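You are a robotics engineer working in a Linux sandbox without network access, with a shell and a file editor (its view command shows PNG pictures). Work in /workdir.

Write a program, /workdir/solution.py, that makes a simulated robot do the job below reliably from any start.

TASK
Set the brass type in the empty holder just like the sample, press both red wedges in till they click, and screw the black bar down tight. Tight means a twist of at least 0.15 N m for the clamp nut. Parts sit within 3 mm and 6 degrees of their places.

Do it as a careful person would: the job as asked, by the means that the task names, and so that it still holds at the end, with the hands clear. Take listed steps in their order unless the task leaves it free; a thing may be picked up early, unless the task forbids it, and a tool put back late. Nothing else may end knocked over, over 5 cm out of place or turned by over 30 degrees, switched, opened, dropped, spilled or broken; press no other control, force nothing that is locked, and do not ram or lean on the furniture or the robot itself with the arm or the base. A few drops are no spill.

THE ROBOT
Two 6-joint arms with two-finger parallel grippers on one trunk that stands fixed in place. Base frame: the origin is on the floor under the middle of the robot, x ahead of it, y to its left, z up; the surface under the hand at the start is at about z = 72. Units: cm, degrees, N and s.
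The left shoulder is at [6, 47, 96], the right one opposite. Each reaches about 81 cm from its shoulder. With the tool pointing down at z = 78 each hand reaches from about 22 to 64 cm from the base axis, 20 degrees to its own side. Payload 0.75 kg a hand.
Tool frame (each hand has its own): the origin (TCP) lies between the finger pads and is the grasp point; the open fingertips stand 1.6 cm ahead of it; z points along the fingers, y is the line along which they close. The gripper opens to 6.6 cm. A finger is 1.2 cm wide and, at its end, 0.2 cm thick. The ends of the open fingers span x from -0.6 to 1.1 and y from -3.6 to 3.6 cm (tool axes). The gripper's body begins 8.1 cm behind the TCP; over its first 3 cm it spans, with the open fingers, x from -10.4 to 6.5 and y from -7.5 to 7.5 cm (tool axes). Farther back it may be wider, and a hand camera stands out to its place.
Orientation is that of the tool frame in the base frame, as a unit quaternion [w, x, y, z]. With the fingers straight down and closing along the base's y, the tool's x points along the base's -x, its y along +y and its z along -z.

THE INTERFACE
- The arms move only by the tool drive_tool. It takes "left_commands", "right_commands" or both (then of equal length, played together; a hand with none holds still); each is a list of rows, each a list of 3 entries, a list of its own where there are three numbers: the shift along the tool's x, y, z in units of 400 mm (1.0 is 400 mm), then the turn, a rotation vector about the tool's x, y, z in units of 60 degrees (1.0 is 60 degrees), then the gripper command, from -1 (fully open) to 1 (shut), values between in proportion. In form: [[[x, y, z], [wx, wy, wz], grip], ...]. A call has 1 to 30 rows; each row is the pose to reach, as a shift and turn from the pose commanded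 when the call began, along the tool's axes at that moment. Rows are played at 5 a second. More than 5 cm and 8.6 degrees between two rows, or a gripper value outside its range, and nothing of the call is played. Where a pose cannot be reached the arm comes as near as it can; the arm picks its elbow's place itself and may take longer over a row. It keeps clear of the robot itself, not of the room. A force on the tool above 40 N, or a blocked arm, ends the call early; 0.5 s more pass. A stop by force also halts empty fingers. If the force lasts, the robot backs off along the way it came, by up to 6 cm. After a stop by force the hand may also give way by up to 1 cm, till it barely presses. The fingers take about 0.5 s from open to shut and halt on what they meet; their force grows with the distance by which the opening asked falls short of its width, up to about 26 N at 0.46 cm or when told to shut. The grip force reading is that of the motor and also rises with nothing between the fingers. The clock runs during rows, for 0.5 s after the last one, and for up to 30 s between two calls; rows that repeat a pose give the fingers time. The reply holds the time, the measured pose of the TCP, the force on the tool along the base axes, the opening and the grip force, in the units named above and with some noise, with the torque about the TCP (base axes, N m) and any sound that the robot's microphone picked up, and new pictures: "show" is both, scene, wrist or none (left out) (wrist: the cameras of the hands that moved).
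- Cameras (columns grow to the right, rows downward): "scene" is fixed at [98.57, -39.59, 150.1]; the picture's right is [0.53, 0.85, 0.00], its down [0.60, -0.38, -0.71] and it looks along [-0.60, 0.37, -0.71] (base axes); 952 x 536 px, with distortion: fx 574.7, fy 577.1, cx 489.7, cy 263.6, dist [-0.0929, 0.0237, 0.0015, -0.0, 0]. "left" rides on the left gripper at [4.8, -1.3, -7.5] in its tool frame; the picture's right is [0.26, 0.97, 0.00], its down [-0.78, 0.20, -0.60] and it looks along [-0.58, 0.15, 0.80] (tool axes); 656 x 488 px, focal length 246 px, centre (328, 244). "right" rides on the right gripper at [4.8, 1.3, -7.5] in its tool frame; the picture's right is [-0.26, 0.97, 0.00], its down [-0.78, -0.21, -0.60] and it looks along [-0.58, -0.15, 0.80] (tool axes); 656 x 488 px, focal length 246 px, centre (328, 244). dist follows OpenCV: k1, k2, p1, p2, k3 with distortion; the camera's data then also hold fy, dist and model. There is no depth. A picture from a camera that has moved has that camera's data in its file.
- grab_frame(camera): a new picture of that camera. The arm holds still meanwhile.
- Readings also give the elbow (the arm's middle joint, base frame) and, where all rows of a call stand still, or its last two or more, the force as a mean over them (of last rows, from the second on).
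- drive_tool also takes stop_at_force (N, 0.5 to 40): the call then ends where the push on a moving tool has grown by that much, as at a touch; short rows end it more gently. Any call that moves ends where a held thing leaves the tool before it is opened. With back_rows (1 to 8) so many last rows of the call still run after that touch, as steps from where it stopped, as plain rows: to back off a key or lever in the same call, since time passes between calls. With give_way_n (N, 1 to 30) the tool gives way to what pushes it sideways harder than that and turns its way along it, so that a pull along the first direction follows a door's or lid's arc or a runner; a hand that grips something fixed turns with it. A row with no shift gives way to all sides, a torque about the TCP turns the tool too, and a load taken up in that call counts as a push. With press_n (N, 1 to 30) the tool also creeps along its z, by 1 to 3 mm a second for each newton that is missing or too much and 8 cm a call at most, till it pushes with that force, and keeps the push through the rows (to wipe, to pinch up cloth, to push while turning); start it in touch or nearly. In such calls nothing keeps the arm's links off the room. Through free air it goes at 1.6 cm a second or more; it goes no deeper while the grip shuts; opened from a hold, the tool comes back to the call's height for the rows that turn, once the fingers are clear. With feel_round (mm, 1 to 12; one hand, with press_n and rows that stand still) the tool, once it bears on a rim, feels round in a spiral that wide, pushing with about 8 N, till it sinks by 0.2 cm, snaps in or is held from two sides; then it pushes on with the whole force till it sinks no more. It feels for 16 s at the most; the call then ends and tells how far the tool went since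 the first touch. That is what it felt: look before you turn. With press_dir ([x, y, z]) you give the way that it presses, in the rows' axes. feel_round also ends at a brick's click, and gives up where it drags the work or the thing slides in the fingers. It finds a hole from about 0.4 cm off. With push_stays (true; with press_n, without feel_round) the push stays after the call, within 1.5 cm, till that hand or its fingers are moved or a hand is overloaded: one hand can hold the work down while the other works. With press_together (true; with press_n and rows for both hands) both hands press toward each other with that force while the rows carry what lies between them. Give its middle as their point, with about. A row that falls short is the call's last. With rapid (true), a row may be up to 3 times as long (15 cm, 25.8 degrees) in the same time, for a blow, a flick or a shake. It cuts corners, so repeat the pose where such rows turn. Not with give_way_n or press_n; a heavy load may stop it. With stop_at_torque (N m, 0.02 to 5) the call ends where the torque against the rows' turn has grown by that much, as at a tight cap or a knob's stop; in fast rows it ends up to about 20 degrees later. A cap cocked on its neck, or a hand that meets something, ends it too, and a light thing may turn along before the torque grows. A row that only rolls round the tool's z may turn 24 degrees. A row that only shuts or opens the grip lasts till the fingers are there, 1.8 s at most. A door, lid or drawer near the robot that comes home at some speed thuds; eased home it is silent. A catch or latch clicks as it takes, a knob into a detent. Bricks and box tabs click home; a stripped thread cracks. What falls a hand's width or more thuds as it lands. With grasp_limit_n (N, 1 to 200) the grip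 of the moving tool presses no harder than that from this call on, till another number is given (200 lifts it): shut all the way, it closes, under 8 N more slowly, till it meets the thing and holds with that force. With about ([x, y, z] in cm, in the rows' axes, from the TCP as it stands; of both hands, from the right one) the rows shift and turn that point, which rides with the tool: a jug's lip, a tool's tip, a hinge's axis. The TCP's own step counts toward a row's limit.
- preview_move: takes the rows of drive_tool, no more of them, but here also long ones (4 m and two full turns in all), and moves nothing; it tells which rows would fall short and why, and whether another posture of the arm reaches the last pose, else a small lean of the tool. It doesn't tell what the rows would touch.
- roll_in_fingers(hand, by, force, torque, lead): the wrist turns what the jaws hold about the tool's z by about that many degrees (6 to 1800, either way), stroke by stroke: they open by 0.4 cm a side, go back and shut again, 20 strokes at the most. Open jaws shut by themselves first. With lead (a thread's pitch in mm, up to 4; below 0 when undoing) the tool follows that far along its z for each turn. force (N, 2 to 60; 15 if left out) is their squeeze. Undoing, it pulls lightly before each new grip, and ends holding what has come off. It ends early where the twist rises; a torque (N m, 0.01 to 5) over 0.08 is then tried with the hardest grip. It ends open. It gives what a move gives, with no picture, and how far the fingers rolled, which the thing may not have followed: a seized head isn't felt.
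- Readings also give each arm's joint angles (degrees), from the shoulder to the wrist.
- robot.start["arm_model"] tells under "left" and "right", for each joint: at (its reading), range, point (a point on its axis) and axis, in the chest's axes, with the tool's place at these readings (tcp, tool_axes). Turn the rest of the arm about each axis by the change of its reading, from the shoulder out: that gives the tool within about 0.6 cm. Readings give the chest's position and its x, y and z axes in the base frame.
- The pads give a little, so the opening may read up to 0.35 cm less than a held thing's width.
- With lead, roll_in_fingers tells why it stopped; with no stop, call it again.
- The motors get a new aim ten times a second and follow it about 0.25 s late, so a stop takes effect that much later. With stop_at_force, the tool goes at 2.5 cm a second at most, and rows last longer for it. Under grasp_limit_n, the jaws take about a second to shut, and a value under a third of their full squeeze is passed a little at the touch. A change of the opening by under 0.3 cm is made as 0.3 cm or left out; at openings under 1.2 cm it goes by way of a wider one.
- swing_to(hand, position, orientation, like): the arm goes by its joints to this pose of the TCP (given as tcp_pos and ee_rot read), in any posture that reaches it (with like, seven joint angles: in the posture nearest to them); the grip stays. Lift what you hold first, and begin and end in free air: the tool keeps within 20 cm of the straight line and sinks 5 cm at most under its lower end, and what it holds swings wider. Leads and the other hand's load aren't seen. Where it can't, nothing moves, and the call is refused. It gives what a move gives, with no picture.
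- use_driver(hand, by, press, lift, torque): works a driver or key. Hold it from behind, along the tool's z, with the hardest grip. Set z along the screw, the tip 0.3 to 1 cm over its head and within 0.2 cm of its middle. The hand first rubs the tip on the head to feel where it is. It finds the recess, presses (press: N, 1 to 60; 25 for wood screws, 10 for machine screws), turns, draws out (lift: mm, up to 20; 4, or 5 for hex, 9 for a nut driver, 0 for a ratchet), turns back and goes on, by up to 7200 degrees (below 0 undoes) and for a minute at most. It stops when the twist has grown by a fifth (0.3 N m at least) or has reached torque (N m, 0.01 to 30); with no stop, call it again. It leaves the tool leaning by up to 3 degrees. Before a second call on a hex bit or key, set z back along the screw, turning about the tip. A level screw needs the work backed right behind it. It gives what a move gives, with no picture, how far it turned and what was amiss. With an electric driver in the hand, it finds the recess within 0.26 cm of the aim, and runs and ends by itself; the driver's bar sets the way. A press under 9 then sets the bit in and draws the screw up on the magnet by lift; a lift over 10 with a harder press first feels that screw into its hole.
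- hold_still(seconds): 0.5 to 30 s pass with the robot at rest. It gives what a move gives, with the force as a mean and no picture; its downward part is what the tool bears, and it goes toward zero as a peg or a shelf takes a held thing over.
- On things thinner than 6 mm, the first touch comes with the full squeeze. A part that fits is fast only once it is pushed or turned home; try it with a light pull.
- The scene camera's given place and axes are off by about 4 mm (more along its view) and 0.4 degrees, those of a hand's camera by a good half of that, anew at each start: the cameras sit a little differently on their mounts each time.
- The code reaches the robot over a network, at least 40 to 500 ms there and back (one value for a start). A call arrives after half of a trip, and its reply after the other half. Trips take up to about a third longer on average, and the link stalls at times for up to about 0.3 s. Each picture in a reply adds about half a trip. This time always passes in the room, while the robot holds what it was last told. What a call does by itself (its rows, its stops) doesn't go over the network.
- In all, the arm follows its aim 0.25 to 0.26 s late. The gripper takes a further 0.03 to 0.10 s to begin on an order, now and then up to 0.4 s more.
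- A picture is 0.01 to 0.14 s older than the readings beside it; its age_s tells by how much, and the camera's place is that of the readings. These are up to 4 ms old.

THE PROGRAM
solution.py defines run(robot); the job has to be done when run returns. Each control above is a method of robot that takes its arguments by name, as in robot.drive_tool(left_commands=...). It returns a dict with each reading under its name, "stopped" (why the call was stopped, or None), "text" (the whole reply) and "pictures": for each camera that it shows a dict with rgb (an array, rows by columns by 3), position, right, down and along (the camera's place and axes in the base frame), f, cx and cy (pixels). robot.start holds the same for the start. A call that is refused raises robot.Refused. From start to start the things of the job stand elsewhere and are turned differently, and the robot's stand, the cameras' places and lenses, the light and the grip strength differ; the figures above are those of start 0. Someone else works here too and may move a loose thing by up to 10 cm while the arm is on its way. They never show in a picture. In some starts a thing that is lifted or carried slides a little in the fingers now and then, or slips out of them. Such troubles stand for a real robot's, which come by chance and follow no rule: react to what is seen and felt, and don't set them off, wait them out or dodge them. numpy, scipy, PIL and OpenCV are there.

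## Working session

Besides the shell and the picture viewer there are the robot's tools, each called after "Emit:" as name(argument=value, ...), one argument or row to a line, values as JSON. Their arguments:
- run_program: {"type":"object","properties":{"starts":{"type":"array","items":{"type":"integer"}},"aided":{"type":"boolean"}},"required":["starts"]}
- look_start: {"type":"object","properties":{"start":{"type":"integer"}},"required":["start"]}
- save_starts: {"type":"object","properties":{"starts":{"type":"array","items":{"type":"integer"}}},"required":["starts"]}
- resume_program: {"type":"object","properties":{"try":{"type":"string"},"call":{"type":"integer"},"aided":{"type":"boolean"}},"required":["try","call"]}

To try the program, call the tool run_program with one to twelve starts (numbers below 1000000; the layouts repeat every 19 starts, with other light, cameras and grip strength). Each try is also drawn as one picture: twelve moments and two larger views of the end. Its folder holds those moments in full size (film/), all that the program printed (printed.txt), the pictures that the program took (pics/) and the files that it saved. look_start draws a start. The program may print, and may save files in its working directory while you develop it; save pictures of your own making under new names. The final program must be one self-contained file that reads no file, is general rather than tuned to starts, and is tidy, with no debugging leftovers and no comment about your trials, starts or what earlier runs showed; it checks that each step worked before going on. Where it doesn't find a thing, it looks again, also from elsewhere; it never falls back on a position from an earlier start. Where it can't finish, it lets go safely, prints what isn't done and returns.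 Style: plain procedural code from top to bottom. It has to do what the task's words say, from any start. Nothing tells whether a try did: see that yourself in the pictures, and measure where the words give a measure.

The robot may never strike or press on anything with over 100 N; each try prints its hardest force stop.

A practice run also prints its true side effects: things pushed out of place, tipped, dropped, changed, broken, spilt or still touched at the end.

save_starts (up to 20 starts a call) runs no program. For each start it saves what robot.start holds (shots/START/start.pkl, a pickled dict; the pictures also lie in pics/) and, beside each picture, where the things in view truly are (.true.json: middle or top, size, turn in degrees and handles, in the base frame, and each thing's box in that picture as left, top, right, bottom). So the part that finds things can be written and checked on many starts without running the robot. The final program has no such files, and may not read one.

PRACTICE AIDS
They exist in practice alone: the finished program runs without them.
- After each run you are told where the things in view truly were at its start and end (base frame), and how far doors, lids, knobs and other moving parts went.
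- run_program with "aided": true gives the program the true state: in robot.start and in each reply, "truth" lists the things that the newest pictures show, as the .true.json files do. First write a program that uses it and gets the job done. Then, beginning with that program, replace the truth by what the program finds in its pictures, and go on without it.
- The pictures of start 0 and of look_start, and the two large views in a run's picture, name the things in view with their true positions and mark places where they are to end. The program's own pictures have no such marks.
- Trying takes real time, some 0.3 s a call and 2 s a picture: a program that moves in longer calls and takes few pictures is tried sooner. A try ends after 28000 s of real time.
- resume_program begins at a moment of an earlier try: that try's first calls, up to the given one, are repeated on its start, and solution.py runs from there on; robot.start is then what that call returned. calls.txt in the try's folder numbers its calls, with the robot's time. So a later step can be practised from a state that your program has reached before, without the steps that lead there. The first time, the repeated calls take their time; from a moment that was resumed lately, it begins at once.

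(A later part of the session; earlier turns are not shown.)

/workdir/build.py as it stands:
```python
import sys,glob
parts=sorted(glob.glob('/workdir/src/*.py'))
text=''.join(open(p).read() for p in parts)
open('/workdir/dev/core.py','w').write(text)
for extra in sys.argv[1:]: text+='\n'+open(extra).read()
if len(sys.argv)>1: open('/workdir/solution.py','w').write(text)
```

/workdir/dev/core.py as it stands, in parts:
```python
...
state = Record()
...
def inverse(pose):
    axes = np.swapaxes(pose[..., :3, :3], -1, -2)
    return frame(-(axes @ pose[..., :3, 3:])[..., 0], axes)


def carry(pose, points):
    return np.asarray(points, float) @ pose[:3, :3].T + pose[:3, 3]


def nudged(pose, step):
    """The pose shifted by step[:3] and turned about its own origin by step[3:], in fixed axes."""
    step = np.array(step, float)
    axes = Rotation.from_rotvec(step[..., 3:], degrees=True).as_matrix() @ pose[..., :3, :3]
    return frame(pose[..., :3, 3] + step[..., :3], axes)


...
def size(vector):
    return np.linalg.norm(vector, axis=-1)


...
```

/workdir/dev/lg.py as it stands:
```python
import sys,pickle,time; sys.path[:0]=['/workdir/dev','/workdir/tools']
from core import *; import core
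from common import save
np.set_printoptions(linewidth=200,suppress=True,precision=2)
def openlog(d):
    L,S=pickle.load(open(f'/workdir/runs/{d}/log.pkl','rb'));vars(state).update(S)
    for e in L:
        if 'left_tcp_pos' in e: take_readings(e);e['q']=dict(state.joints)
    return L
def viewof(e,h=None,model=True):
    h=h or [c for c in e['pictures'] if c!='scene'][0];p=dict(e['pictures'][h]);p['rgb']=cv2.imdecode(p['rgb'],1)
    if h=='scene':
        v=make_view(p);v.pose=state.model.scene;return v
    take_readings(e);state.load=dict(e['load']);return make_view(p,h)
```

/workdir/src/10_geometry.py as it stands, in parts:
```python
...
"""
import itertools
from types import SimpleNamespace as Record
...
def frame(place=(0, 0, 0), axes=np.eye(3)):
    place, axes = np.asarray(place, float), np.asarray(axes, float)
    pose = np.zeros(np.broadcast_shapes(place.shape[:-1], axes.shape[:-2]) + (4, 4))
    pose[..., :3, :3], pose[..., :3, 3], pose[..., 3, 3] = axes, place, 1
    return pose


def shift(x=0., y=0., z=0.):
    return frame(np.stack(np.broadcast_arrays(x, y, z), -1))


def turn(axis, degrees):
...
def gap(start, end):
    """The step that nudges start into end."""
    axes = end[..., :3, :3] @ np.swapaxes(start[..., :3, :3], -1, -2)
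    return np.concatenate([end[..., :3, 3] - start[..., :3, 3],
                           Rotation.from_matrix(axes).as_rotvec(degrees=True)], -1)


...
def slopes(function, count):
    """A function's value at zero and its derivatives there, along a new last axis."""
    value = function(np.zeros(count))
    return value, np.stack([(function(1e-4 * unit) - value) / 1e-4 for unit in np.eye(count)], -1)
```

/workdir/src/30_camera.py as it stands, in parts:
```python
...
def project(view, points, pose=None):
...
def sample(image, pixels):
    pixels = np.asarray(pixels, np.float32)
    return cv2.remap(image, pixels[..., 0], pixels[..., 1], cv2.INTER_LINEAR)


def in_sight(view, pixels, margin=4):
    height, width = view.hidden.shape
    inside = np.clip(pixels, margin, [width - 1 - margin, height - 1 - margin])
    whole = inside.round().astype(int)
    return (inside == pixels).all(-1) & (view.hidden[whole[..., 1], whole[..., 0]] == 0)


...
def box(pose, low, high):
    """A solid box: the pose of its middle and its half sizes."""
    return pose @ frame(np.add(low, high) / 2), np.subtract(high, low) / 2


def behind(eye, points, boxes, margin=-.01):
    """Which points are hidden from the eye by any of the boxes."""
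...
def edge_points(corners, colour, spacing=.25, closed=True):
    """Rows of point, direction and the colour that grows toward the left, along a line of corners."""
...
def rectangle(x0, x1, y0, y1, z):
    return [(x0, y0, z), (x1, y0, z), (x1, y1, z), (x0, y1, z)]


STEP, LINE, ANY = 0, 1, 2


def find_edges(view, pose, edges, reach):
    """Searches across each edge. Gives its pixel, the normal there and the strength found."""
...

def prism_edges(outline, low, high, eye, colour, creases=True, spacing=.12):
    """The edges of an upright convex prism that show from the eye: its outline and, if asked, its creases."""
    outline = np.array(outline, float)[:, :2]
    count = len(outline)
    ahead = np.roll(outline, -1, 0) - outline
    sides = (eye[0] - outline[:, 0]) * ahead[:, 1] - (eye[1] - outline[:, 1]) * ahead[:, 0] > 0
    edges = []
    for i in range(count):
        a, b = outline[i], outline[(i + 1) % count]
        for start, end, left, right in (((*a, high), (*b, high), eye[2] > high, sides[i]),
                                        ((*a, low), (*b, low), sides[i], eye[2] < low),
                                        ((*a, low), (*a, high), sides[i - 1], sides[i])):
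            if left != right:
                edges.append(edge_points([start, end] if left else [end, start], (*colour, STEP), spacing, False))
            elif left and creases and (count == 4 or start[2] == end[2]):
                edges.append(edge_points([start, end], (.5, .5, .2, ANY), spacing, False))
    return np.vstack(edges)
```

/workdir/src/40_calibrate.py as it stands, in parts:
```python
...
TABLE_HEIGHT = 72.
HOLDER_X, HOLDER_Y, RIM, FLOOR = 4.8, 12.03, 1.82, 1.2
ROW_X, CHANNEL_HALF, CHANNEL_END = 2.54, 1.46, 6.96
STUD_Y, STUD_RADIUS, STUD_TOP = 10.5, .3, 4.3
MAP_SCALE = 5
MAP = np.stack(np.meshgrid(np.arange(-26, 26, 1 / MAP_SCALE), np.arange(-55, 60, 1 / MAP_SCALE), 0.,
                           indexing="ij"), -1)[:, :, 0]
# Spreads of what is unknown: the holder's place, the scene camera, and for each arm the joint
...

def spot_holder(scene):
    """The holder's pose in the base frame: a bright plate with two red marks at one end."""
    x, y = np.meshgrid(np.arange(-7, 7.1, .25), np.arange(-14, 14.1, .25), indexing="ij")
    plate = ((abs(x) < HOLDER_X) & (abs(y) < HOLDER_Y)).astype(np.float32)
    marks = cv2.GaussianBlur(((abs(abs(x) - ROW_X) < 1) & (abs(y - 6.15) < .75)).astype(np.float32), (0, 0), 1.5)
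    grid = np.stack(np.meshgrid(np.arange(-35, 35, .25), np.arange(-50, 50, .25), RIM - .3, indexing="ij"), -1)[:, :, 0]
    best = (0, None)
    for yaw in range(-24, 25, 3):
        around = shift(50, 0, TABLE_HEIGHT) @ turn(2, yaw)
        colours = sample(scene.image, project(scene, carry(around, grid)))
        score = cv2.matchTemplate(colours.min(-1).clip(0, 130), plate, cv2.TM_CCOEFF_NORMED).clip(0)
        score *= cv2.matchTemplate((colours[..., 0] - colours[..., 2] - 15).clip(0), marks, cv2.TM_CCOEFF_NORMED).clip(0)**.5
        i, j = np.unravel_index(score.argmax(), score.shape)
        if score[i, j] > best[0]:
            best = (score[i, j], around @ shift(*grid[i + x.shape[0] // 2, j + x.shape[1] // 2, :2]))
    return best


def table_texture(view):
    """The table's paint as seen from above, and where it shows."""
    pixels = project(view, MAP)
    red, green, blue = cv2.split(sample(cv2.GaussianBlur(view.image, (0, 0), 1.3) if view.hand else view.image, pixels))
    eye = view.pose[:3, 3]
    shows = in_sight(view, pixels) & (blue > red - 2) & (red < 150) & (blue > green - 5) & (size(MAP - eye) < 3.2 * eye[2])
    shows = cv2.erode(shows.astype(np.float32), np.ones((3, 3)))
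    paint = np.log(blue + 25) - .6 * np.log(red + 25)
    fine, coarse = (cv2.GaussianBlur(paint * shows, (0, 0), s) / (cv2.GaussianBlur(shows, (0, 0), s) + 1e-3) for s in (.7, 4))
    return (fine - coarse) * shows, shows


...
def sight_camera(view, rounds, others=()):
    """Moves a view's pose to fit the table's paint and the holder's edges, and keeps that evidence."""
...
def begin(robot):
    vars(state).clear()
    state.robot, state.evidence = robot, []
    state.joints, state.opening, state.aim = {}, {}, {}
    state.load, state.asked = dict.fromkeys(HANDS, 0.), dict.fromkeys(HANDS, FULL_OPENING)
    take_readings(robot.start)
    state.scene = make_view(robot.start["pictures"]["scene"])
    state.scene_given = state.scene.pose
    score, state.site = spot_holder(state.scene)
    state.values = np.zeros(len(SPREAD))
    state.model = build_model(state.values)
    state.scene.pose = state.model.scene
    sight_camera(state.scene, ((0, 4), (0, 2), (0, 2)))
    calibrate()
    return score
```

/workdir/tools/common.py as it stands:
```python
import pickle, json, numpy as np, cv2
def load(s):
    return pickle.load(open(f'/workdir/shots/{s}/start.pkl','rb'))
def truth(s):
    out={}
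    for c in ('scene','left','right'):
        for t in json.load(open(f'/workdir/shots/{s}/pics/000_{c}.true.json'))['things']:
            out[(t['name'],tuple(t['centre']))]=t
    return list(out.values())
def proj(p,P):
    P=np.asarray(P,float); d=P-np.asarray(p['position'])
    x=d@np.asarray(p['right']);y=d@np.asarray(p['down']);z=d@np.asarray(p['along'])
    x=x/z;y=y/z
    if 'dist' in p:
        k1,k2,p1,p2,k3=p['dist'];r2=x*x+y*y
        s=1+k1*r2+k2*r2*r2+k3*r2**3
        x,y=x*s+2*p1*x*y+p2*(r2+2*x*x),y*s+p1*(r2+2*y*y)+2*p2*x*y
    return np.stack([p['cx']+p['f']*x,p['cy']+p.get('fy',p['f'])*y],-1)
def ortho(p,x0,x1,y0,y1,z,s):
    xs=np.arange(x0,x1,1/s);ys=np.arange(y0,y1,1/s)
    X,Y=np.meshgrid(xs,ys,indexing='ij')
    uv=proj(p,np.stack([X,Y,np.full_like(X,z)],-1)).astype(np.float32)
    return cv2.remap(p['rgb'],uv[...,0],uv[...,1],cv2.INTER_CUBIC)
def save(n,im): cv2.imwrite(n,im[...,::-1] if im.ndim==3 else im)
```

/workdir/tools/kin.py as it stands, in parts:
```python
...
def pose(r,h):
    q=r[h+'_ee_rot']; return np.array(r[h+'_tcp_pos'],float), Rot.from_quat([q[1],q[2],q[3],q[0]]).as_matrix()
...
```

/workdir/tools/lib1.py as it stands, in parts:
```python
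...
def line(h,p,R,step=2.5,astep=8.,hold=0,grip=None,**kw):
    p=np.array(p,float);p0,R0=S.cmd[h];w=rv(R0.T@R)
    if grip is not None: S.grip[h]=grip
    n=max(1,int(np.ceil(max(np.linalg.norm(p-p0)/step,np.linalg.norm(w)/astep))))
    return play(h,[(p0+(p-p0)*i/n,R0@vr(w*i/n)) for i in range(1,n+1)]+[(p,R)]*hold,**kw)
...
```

```bash
cd /workdir && sed -i 's/STUD_Y, STUD_RADIUS, STUD_TOP = 10.5, .3, 4.3/STUD_Y, STUD_RADIUS, STUD_TOP = 10.2, .3, 4.4/' src/40_calibrate.py && python build.py && cd dev && cat > t12.py <<'E'
from lg import *
from common import truth
rows=[]
for s in (0,3,7):
    L=openlog(f'007_start{s}');site=nudged(state.site,state.values[:6]);V=[viewof(e) for e in L if e.get('pictures')]
    for v in V: sight_camera(v,((3,3),(3,2)))
    ims=[]
    for t in truth(s):
        c=carry(inverse(site),t['centre']);c[2]=t['foot_top_z'][1]-72
        g=np.stack(np.meshgrid(np.arange(-2.5,2.5,1/20),np.arange(-2.5,2.5,1/20),0,indexing='ij'),-1)[:,:,0]+c
        ok=[v for v in V if in_sight(v,project(v,c[None]),15)[0] and size(v.pose[:3,3]-c)<32]
        for v in ok[:3]: ims.append(sample(v.image,project(v,g)).astype(np.uint8))
    while len(ims)%16: ims.append(ims[0]*0)
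    rows+=[np.hstack(ims[i:i+16]) for i in range(0,len(ims),16)]
save('/workdir/v/m.png',np.vstack(rows))
E
python t12.py
```

```text
(no output)
```

View /workdir/v/m.png

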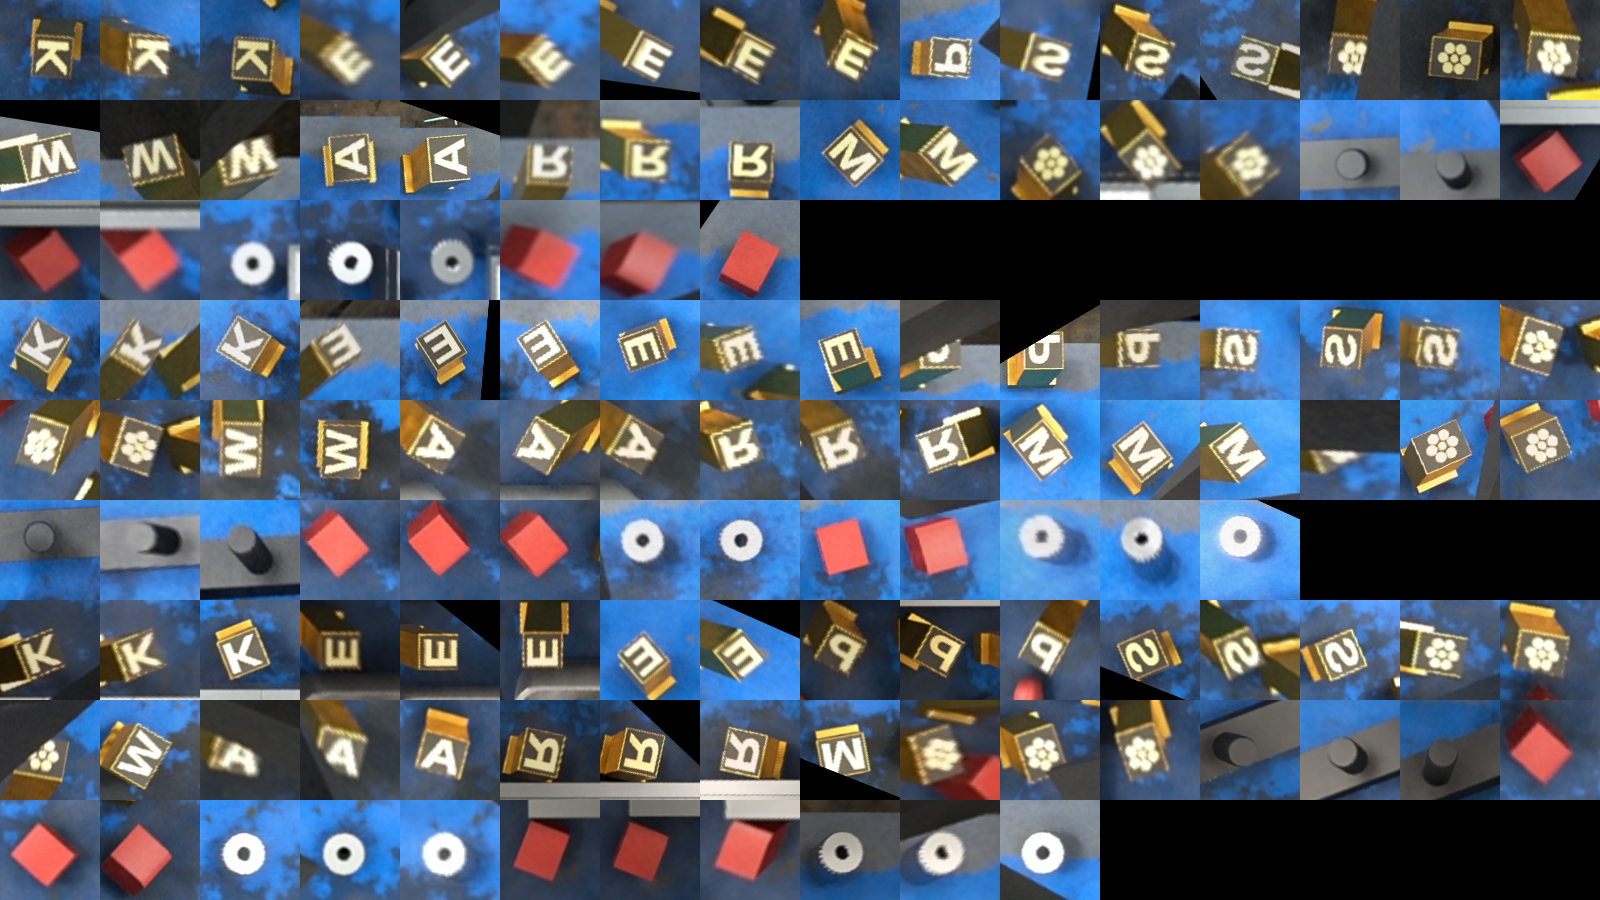

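```bash
cd /workdir && python - <<'E'
import re
p='src/30_camera.py';s=open(p).read()
a=s.index('def prism_edges')
s=s[:a]+'''def prism_edges(outline, low, high, eye, colour, spacing=.12):
    """The edges of an upright prism that face the eye: its outline against the room, and its creases."""
    outline = np.array(outline, float)[:, :2]
    ahead = np.roll(outline, -1, 0) - outline
    sides = (eye[0] - outline[:, 0]) * ahead[:, 1] - (eye[1] - outline[:, 1]) * ahead[:, 0] > 0
    edges = []
    for i, (a, b) in enumerate(zip(outline, outline + ahead)):
        for start, end, left, right in (((*a, high), (*b, high), eye[2] > high, sides[i]),
                                        ((*a, low), (*b, low), sides[i], eye[2] < low),
                                        ((*a, low), (*a, high), sides[i - 1], sides[i])):
            if left != right:
                edges.append(edge_points([start, end] if left else [end, start], colour, spacing, False))
            elif left and (len(outline) < 12 or start[2] == end[2]):
                edges.append(edge_points([start, end], CONTRAST, spacing, False))
    return np.vstack(edges)


def carry_edges(pose, edges):
    return np.hstack([carry(pose, edges[:, :3]), edges[:, 3:6] @ pose[:3, :3].T, edges[:, 6:]])
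'''
s=s.replace('''STEP, LINE, ANY = 0, 1, 2
''','''def circle(x, y, z, radius, count=24):
    return turn(2, np.arange(count) * 360 / count)[:, :3, 0] * radius + (x, y, z)


def grid(x0, x1, y0, y1, z, spacing):
    return np.stack(np.meshgrid(np.arange(x0, x1 + spacing / 2, spacing), np.arange(y0, y1 + spacing / 2, spacing), z,
                                indexing="ij"), -1)[:, :, 0]


# How an edge shows: as a step in a given colour, as a dark line, or as a step of any sign.
STEP, LINE, ANY = 0, 1, 2
CONTRAST = (.55, .45, .45, ANY)
''')
open(p,'w').write(s)
p='src/40_calibrate.py';s=open(p).read()
s=s.replace('''MAP = np.stack(np.meshgrid(np.arange(-26, 26, 1 / MAP_SCALE), np.arange(-55, 60, 1 / MAP_SCALE), 0.,
                           indexing="ij"), -1)[:, :, 0]''','MAP = grid(-26, 26, -55, 60, 0., 1 / MAP_SCALE)')
a=s.index('def spot_holder');b=s.index('def table_texture')
s=s[:a]+'''def likeness(picture, pattern):
    pattern = cv2.GaussianBlur(pattern.astype(np.float32), (0, 0), 1)
    return cv2.matchTemplate(picture.astype(np.float32), pattern, cv2.TM_CCOEFF_NORMED).clip(0)


def spot_holder(scene, middle, filled):
    """Finds a bright plate with two red spots at one end, empty or with two rows of brass."""
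    x, y, _ = np.moveaxis(grid(-7, 7, -14, 14, 0, .25), -1, 0)
    plate, rows = (abs(x) < HOLDER_X) & (abs(y) < HOLDER_Y), abs(abs(x) - ROW_X) < 1
    places = grid(-35, 35, -55, 55, 3.3 if filled else 1.5, .25)
    best = (0, None)
    for yaw in range(-24, 25, 3):
        around = middle @ turn(2, yaw)
        red, green, blue = cv2.split(sample(scene.image, project(scene, carry(around, places))))
        score = likeness((red - green - 25).clip(0, 60), rows & (abs(y - 6.15) < .75))**.5
        if filled:
            score *= likeness((np.minimum(red, green) - blue).clip(0, 40), rows & (abs(y + .9) < 6))
        else:
            score *= likeness(np.minimum(red, blue).clip(0, 130), plate)
        i, j = np.unravel_index(score.argmax(), score.shape)
        if score[i, j] > best[0]:
            best = (score[i, j], around @ shift(*places[i + x.shape[0] // 2, j + x.shape[1] // 2, :2]))
    return best


'''+s[b:]
s=s.replace("spot_holder(state.scene)","spot_holder(state.scene, shift(50, 0, TABLE_HEIGHT), filled=False)")
open(p,'w').write(s)
E
cat > src/50_parts.py <<'E'


# ---------------------------------------------------------------- the parts

# A part's frame lies in the middle of its underside, as it stands in the holder. A type's x is its width.
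WIDTH = {"K": 2.1, "E": 1.8, "P": 1.9, "S": 2., "W": 2.7, "A": 2.3, "R": 2.2, "M": 2.4, "flower": 2.5, "wedge": 1.6}
FOOT_HALF, FOOT_TOP, BODY_HALF, BODY_TOP, GLYPH_TOP = 1.4, .6, 1., 3.1, 3.27
WEDGE_HALF, WEDGE_TOP = 1.05, 2.4
BAR_LENGTH, BAR_HALF, BAR_TOP, KNOB_RADIUS, KNOB_TOP, BORE = 22.8, 1.35, .9, .7, 2.4, .35
NUT_RADIUS, NUT_TOP = 1.1, 1.3
LETTERS = {  # Outlines of the mirrored letters in tenths of a mm, with the metal on their left.
    "E": "-67 -77 67 -77 67 77 -61 77 -61 51 31 51 31 15 -55 15 -55 -12 31 -12 31 -49 -67 -49",
    "K": "-82 -77 -39 -77 19 -8 41 -24 41 -77 79 -77 79 77 41 77 41 10 -34 77 -77 77 -7 12",
    "M": "-98 -77 -61 -77 -60 35 -16 -77 17 -77 60 35 61 -77 98 -77 98 77 43 77 0 -35 -43 77 -98 77",
    "W": "-66 -77 -25 -77 0 33 26 -77 67 -77 110 77 73 77 47 -40 20 77 -20 77 -47 -40 -73 77 -110 77",
    "A": "-93 -77 -52 -77 -35 -39 35 -39 52 -77 93 -77 25 77 -25 77, 0 48 25 -12 -25 -12",
    "P": "35 -77 71 -77 71 77 -14 77 -42 72 -60 60 -70 44 -72 20 -60 -5 -44 -17 -24 -23 35 -23,"
         "35 50 35 3 -14 3 -27 9 -33 22 -31 35 -24 45 -10 50",
    "R": "-85 -77 -42 -77 0 -19 46 -19 46 -77 83 -77 83 77 -16 77 -48 72 -67 59 -78 38 -76 18 -62 -3 -40 -14,"
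         "46 51 46 8 -16 8 -30 12 -39 22 -39 38 -30 47 -16 51",
    "S": "-58 66 -70 50 -71 40 -38 36 -22 51 9 54 23 50 30 42 30 34 23 26 13 22 -39 12 -59 4 -75 -14 -77 -32 -73 -49 "
         "-54 -67 -24 -77 8 -78 34 -74 59 -62 76 -42 75 -32 42 -28 29 -43 14 -50 -12 -51 -32 -45 -39 -37 -39 -28 "
         "-26 -17 32 -4 57 7 68 24 69 42 63 57 42 72 14 78 -10 79 -34 76"}
GLYPHS = {kind: [np.array(line.split(), float).reshape(-1, 2) / 100 for line in text.split(",")]
          for kind, text in LETTERS.items()}
GLYPHS["flower"] = [circle(*petal, .275, 12)[:, :2] for petal in circle(0, 0, 0, .575, 6)] + [circle(0, 0, 0, .2, 12)[:, :2]]
SOLIDS = {kind: [((-WIDTH[kind] / 2, -FOOT_HALF, 0), (WIDTH[kind] / 2, FOOT_HALF, FOOT_TOP)),
                 ((-WIDTH[kind] / 2, -BODY_HALF, 0), (WIDTH[kind] / 2, BODY_HALF, BODY_TOP))] for kind in GLYPHS}
SOLIDS["wedge"] = [((-WIDTH["wedge"] / 2, -WEDGE_HALF, 0), (WIDTH["wedge"] / 2, WEDGE_HALF, WEDGE_TOP))]
SOLIDS["nut"] = [((-NUT_RADIUS, -NUT_RADIUS, 0), (NUT_RADIUS, NUT_RADIUS, NUT_TOP))]
SOLIDS["bar"] = [((-BAR_LENGTH / 2, -BAR_HALF, 0), (BAR_LENGTH / 2, BAR_HALF, BAR_TOP)),
                 ((-KNOB_RADIUS, -KNOB_RADIUS, 0), (KNOB_RADIUS, KNOB_RADIUS, KNOB_TOP))]
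BRASS, RED, BRIGHTER = (.5, .5, -1, STEP), (1, -.7, -.3, STEP), (.3, .5, .2, STEP)
ON_TABLE = np.array([.3, .3, .02, .2, .2, 8])


def part_boxes(kind, pose):
    return [box(pose, *span) for span in SOLIDS[kind]]


def part_corners(kind):
    return np.array([corner for span in SOLIDS[kind] for corner in itertools.product(*zip(*span))])


@functools.cache
def glyph_edges(kind):
    return np.vstack([edge_points(np.c_[line, np.full(len(line), GLYPH_TOP)], BRIGHTER, .12) for line in GLYPHS[kind]])


def part_edges(kind, eye, silhouette=None):
    """The edges of a part that show from an eye in the part's frame."""
    if kind == "wedge":
        return prism_edges(rectangle(-WIDTH[kind] / 2, WIDTH[kind] / 2, -WEDGE_HALF, WEDGE_HALF, 0), 0, WEDGE_TOP, eye, RED)
    if kind == "nut":
        face = NUT_TOP if eye[2] > 0 else 0
        return np.vstack([prism_edges(circle(0, 0, 0, NUT_RADIUS), 0, NUT_TOP, eye, CONTRAST),
                          edge_points(circle(0, 0, face, BORE)[::-1 if face else 1], BRIGHTER)])
    if kind == "bar":
        slab = prism_edges(rectangle(-BAR_LENGTH / 2, BAR_LENGTH / 2, -BAR_HALF, BAR_HALF, 0), 0, BAR_TOP, eye, CONTRAST, .3)
        return np.vstack([slab[~behind(eye, slab[:, :3], part_boxes(kind, np.eye(4))[1:])],
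                          prism_edges(circle(0, 0, 0, KNOB_RADIUS), BAR_TOP, KNOB_TOP, eye, CONTRAST)]
                         + [edge_points(circle(x, 0, BAR_TOP, BORE)[::-1], BRIGHTER) for x in (-STUD_Y, STUD_Y)])
    half = [(FOOT_HALF, 0), (FOOT_HALF, FOOT_TOP), (BODY_HALF, FOOT_TOP), (BODY_HALF, BODY_TOP)]
    sideways = turn(2, 90) @ turn(0, 90)
    edges = carry_edges(sideways, prism_edges(half + [(-y, z) for y, z in half[::-1]], -WIDTH[kind] / 2, WIDTH[kind] / 2,
                                              carry(inverse(sideways), eye), silhouette or BRASS))
    edges = edges[~behind(eye, edges[:, :3], part_boxes(kind, np.eye(4)))]
    if eye[2] - GLYPH_TOP > .3 * size(eye[:2]):
        edges = np.vstack([edges[edges[:, 2] < BODY_TOP - .01], glyph_edges(kind)])
    return edges


def fit_part(views, kind, pose, spread=ON_TABLE, about=None, others=(), reaches=(4, 2.5, 2), silhouette=None):
    """Moves a part's pose onto the edges in the views, within spreads along the axes of a frame.

    Gives the pose, the share of its visible edges that were found, and their number.
    """
    about = frame(pose[:3, 3]) if about is None else about
    local, step = inverse(about) @ pose, np.zeros(6)
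    for reach in reaches:
        sights, shown = [], 0
        for view in views:
            eye = view.pose[:3, 3]
            edges = part_edges(kind, carry(inverse(pose), eye), silhouette)
            points = carry(pose, edges[:, :3])
            edges = edges[in_sight(view, project(view, points)) & ~behind(eye, points, others, .05)]
            if len(edges):
                found, normal, strength = find_edges(view, pose, edges, reach)
                sights.append((view, edges[strength > 9, :3], found[strength > 9], normal[strength > 9]))
                shown += len(edges)
        if shown < 20:
            return pose, 0., 0

        def misses(change):
            moved = about @ nudged(np.eye(4), (step + change) * spread) @ local
            return np.concatenate([((project(view, carry(moved, points)) - found) * normal).sum(1)
                                   for view, points, found, normal in sights])

        for tolerance in (reach / 2, reach / 4, reach / 4):
            miss, slope = slopes(misses, 6)
            weight = .5 / (1 + (miss / tolerance)**2)
            step = step - np.linalg.solve(slope.T @ (slope * weight[:, None]) + np.eye(6), slope.T @ (weight * miss) + step)
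        pose = about @ nudged(np.eye(4), step * spread) @ local
    agreeing = int((abs(miss) < 1).sum())
    return pose, agreeing / shown, agreeing


@functools.cache
def face_drawing(kind):
    drawing = np.zeros((161, 161), np.uint8)
    lines = GLYPHS.get(kind) or [circle(0, 0, 0, radius)[:, :2] for radius in (NUT_RADIUS, BORE)]
    cv2.fillPoly(drawing, [((line * 50 + 80) * 16).astype(np.int32) for line in lines], 255, cv2.LINE_AA, 4)
    return cv2.GaussianBlur(drawing.astype(np.float32), (0, 0), 3)


def standardized(values):
    values = values - values.mean(-1, keepdims=True)
    return values / (size(values)[..., None] + 1e-6)


def face_match(view, kind, pose):
    """How well the top of a type or nut shows its pattern; 0 where it is out of sight."""
    if kind == "nut":
        points = grid(-1, 1, -1, 1, NUT_TOP, .07)
        points = points[size(points[..., :2]) < 1]
    else:
        points = grid(.1 - WIDTH[kind] / 2, WIDTH[kind] / 2 - .1, -.9, .9, GLYPH_TOP, .06).reshape(-1, 3)
    pixels = project(view, carry(pose, points))
    shows = in_sight(view, pixels)
    if shows.mean() < .75:
        return 0.
    seen, drawn = sample(view.image, pixels[None, shows])[0], sample(face_drawing(kind), points[None, shows, :2] * 50 + 80)[0]
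    return float(standardized(seen @ BRIGHTER[:3]) @ standardized(drawn))


def spot_faces(view, kinds, level, zone, others=()):
    """Finds upright types or nuts that stand at a level, by the patterns on their tops."""
    top = NUT_TOP if kinds == ["nut"] else GLYPH_TOP
    places = grid(*zone, level + top, 1 / 7)
    pixels, eye = project(view, places), view.pose[:3, 3]
    picture = sample(view.image, pixels) @ np.float32(BRIGHTER[:3])
    shows = in_sight(view, pixels) & (size(places - eye) < min(36, 2 * (eye[2] - level - top)))
    contrast = cv2.blur(picture**2, (11, 11)) - cv2.blur(picture, (11, 11))**2
    rows, columns = np.nonzero((cv2.erode(shows.astype(np.uint8), np.ones((13, 13))) > 0)[7:-7, 7:-7] & (contrast > 150)[7:-7, 7:-7])
    patch = grid(-1, 1, -1, 1, 0, 1 / 7)
    disc = size(patch) < 1.03
    choices = list(itertools.product(kinds, range(0, 360 if top == GLYPH_TOP else 1, 10)))
    patterns = np.array([sample(face_drawing(kind), carry(turn(2, -yaw), patch)[..., :2] * 50 + 80)[disc] for kind, yaw in choices])
    patches = np.lib.stride_tricks.sliding_window_view(picture, (15, 15))[rows, columns][:, disc]
    scores = standardized(patches) @ standardized(patterns).T
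    places, best, finds = places[rows + 7, columns + 7] - (0, 0, top), scores.max(1), []
    while len(best) and best.max() > .6:
        place = places[best.argmax()]
        near = np.flatnonzero(size(places - place) < .45)
        best[size(places - place) < 1.3] = 0
        if behind(eye, place[None] + (0, 0, top), others)[0]:
            continue
        ranks, trials = scores[near].max(0), []
        while len(trials) < 4 and ranks.max() > scores[near].max() - .2:
            kind, yaw = choices[ranks.argmax()]
            pose = frame(places[near[scores[near, ranks.argmax()].argmax()]]) @ turn(2, yaw)
            pose, share, _ = fit_part([view], kind, pose, others=others, reaches=(2.5, 2))
            trials.append(Record(kind=kind, pose=pose, share=share, match=face_match(view, kind, pose)))
            ranks[[kind == other and abs((angle - yaw + 180) % 360 - 180) < 45 for other, angle in choices]] = -1
        find = max(trials, key=lambda trial: trial.match)
        if find.match > .7 and find.share > .5:
            finds.append(find)
    return finds
E
sed -i 's/^import itertools/import functools\nimport itertools/' src/10_geometry.py
python build.py && cd dev && cat > t13.py <<'E'
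from lg import *
from common import truth,load
for s in range(19):
    class R: start=load(s)
    sc=begin(R);q,P=spot_holder(state.scene,np.eye(4),True);print(s,round(sc,2),round(q,2),gap(np.eye(4),P)[[0,1,5]],end=' | ')
print()
def kindof(t): n=t['name'];return n[7].upper() if n.startswith('letter') else [k for k in('flower','wedge','nut','bar') if k in n][0]
for s in (0,3,7):
    L=openlog(f'007_start{s}');site=nudged(state.site,state.values[:6]);V=[viewof(e) for e in L if e.get('pictures')]
    for v in V: sight_camera(v,((3,3),(3,2)))
    S=[box(spot_holder(state.scene,np.eye(4),True)[1],(-5,-12,0),(5,12,4.6))]
    T=[(kindof(t),carry(inverse(site),t['centre']),t['yaw']) for t in truth(s)];out={};t0=time.time()
    for v in V:
        for f in spot_faces(v,list(GLYPHS),0,(-20,20,-50,55),S)+spot_faces(v,['nut'],0,(-20,20,-50,55),S):
            k=min(range(len(T)),key=lambda k:size(T[k][1][:2]-f.pose[:2,3]));d=f.pose[:2,3]-T[k][1][:2];dy=(gap(np.eye(4),f.pose)[5]-T[k][2]+180)%360-180
            if size(d)>1 or f.kind!=T[k][0]: print('BAD',f.kind,T[k][0],f.pose[:2,3],d,round(f.share,2),round(f.match,2))
            else: out.setdefault((k,f.kind),[]).append('(%.2f %.2f %.0f|%.2f %.2f)'%(*d,dy,f.share,f.match))
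    print(s,time.time()-t0)
    for k in sorted(out): print(k,*out[k][:4])
E
python t13.py
```

```text
0 0.71 0.64 [  2.99 -28.38   3.  ] | 1 0.85 0.64 [  3.   -28.63   3.  ] | 2 0.78 0.65 [  3.   -28.63   3.  ] | 3 0.85 0.58 [  2.75 -28.25   0.  ] | 4 0.8 0.63 [  2.5 -28.5   0. ] | 5 0.88 0.62 [  2.99 -28.38   3.  ] | 6 0.68 0.56 [  2.99 -28.38   3.  ] | 7 0.69 0.69 [  2.75 -28.75   0.  ] | 8 0.8 0.6 [  2.23 -29.16  -3.  ] | 9 0.82 0.61 [  2.75 -28.65   3.  ] | 10 0.78 0.6 [  2.5 -29.    0. ] | 11 0.6 0.54 [  2.   -28.64  -3.  ] | 12 0.78 0.64 [  3.   -28.63   3.  ] | 13 0.64 0.62 [  2.75 -28.75   0.  ] | 14 0.8 0.61 [  2.74 -28.4    3.  ] | 15 0.72 0.57 [  2.75 -28.65   3.  ] | 16 0.85 0.58 [  2.75 -28.75   0.  ] | 17 0.76 0.53 [  2.99 -28.38   3.  ] | 18 0.87 0.67 [  3.   -28.63   3.  ] | 
0 11.415244817733765
(0, 'K') (0.37 0.09 1|0.86 0.98) (0.36 0.13 0|0.92 0.95) (0.34 0.07 -0|0.88 0.95) (0.30 0.15 2|0.89 0.94)
(1, 'E') (0.53 0.03 1|0.89 0.89) (0.50 0.04 0|0.87 0.95) (0.50 0.03 -1|0.84 0.94) (0.50 0.04 -0|0.91 0.95)
(2, 'E') (0.47 0.16 -0|0.91 0.92) (0.44 0.15 2|0.87 0.95) (0.47 0.14 1|0.86 0.94) (0.44 0.16 -0|0.88 0.97)
(4, 'S') (0.43 0.06 -2|0.87 0.96) (0.41 0.13 0|0.92 0.98) (0.43 0.10 -0|0.89 0.98) (0.45 0.06 -2|0.78 0.97)
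(5, 'flower') (0.43 0.18 -0|0.81 0.96) (0.43 0.20 179|0.90 0.95)
(6, 'W') (0.33 0.06 1|0.87 0.94) (0.34 0.05 -1|0.82 0.95) (0.29 -0.00 -0|0.92 0.95) (0.30 0.06 1|0.67 0.90)
(7, 'A') (0.33 -0.00 0|0.66 0.97) (0.35 0.01 0|0.81 0.95)
(8, 'R') (0.51 0.05 0|0.85 0.96) (0.57 0.04 -0|0.91 0.92) (0.49 0.04 1|0.98 0.97) (0.53 0.05 1|0.84 0.92)
(9, 'M') (0.32 0.11 0|1.00 0.96) (0.31 0.18 1|0.94 0.97)
(10, 'flower') (0.62 0.04 -180|0.76 0.98) (0.61 0.07 178|0.78 0.94) (0.63 0.02 180|0.92 0.96) (0.60 0.00 179|0.94 0.98)
(13, 'nut') (0.65 0.10 -126|0.83 0.97) (0.62 0.00 -115|0.54 0.96) (0.54 0.08 -120|0.68 0.90) (0.64 0.08 -117|0.74 0.96)
(15, 'nut') (0.69 0.06 86|0.92 0.93)
3 13.433737516403198
(0, 'K') (-0.37 -0.40 1|0.89 0.96) (-0.36 -0.37 0|0.91 0.91) (-0.38 -0.40 1|0.89 0.92) (-0.39 -0.43 1|0.94 0.88)
(1, 'E') (-0.30 -0.44 0|0.85 0.94) (-0.32 -0.45 -1|0.93 0.88) (-0.31 -0.45 -0|0.93 0.93) (-0.29 -0.45 -0|0.74 0.94)
(2, 'E') (-0.02 -0.35 -3|0.98 0.86) (-0.03 -0.41 -0|0.89 0.95) (-0.02 -0.35 -1|0.96 0.94) (-0.06 -0.42 0|0.88 0.95)
(3, 'P') (-0.13 -0.29 -1|0.83 0.96)
(4, 'S') (-0.10 -0.46 2|0.93 0.93) (-0.04 -0.50 0|0.87 0.95) (-0.06 -0.45 -0|0.89 0.95) (-0.07 -0.50 -0|0.85 0.91)
(5, 'flower') (-0.16 -0.54 179|0.89 0.95) (-0.15 -0.52 -1|0.96 0.95) (-0.14 -0.53 -1|0.90 0.96) (-0.16 -0.52 -1|0.89 0.97)
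(6, 'W') (0.10 -0.46 -1|0.85 0.95) (0.07 -0.42 0|0.84 0.92) (0.09 -0.46 -0|0.78 0.96)
(7, 'A') (-0.14 -0.56 -2|0.85 0.93) (-0.15 -0.61 -1|0.85 0.96) (-0.16 -0.53 -1|0.99 0.94) (-0.13 -0.57 -2|0.89 0.92)
(8, 'R') (-0.10 -0.45 1|0.89 0.91) (-0.10 -0.47 0|0.84 0.91) (-0.11 -0.52 1|0.79 0.96) (-0.10 -0.44 1|0.87 0.89)
(9, 'M') (0.05 -0.39 0|0.91 0.95) (0.03 -0.33 0|0.86 0.92) (0.02 -0.38 0|0.92 0.93) (0.09 -0.38 0|0.92 0.93)
(10, 'flower') (-0.25 -0.39 -180|0.90 0.96) (-0.22 -0.40 180|0.90 0.96)
(13, 'nut') (-0.50 -0.38 -100|0.80 0.98) (-0.52 -0.46 -87|0.73 0.98)
(15, 'nut') (-0.67 -0.41 23|0.87 0.94) (-0.69 -0.48 16|0.90 0.95) (-0.63 -0.43 16|0.81 0.88) (-0.71 -0.41 17|0.97 0.94)
7 18.20141887664795
(0, 'K') (0.17 -0.37 0|0.87 0.97) (0.18 -0.35 -1|0.89 0.96) (0.17 -0.36 -0|0.92 0.96) (0.17 -0.40 -1|0.82 0.94)
(1, 'E') (0.12 -0.40 -1|0.83 0.95) (0.11 -0.43 0|0.88 0.95) (0.12 -0.40 0|0.77 0.97) (0.11 -0.43 -1|0.82 0.91)
(2, 'E') (0.30 -0.38 -0|0.91 0.96) (0.32 -0.31 -0|0.93 0.96)
(3, 'P') (0.09 -0.43 0|0.86 0.98) (0.08 -0.43 -1|0.88 0.97) (0.08 -0.42 -0|0.78 0.97) (0.03 -0.43 -5|0.71 0.90)
(4, 'S') (0.23 -0.42 -0|0.87 0.95) (0.26 -0.35 -0|0.78 0.92) (0.21 -0.41 -0|0.96 0.91)
(5, 'flower') (0.18 -0.38 -179|0.78 0.97) (0.23 -0.39 -180|0.87 0.97) (0.19 -0.41 -179|0.81 0.95) (0.17 -0.37 -180|0.87 0.96)
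(6, 'W') (0.31 -0.41 1|0.93 0.95)
(7, 'A') (0.28 -0.41 0|1.00 0.97)
(8, 'R') (0.10 -0.39 -0|0.88 0.97) (0.11 -0.39 -0|0.78 0.94) (0.10 -0.39 0|0.87 0.95) (0.10 -0.37 -1|0.81 0.95)
(9, 'M') (0.32 -0.33 0|0.81 0.91)
(10, 'flower') (0.20 -0.37 179|0.56 0.92) (0.25 -0.44 -179|0.87 0.96) (0.21 -0.44 180|0.87 0.96) (0.19 -0.39 1|0.85 0.97)
(13, 'nut') (0.17 -0.35 116|0.91 0.96) (0.16 -0.33 110|0.89 0.93) (0.17 -0.32 112|0.77 0.98) (0.19 -0.29 115|0.77 0.97)
(15, 'nut') (0.10 -0.43 161|0.53 0.94) (0.12 -0.38 164|0.69 0.99) (0.13 -0.38 165|0.96 0.95) (0.13 -0.39 171|0.68 0.87)
```

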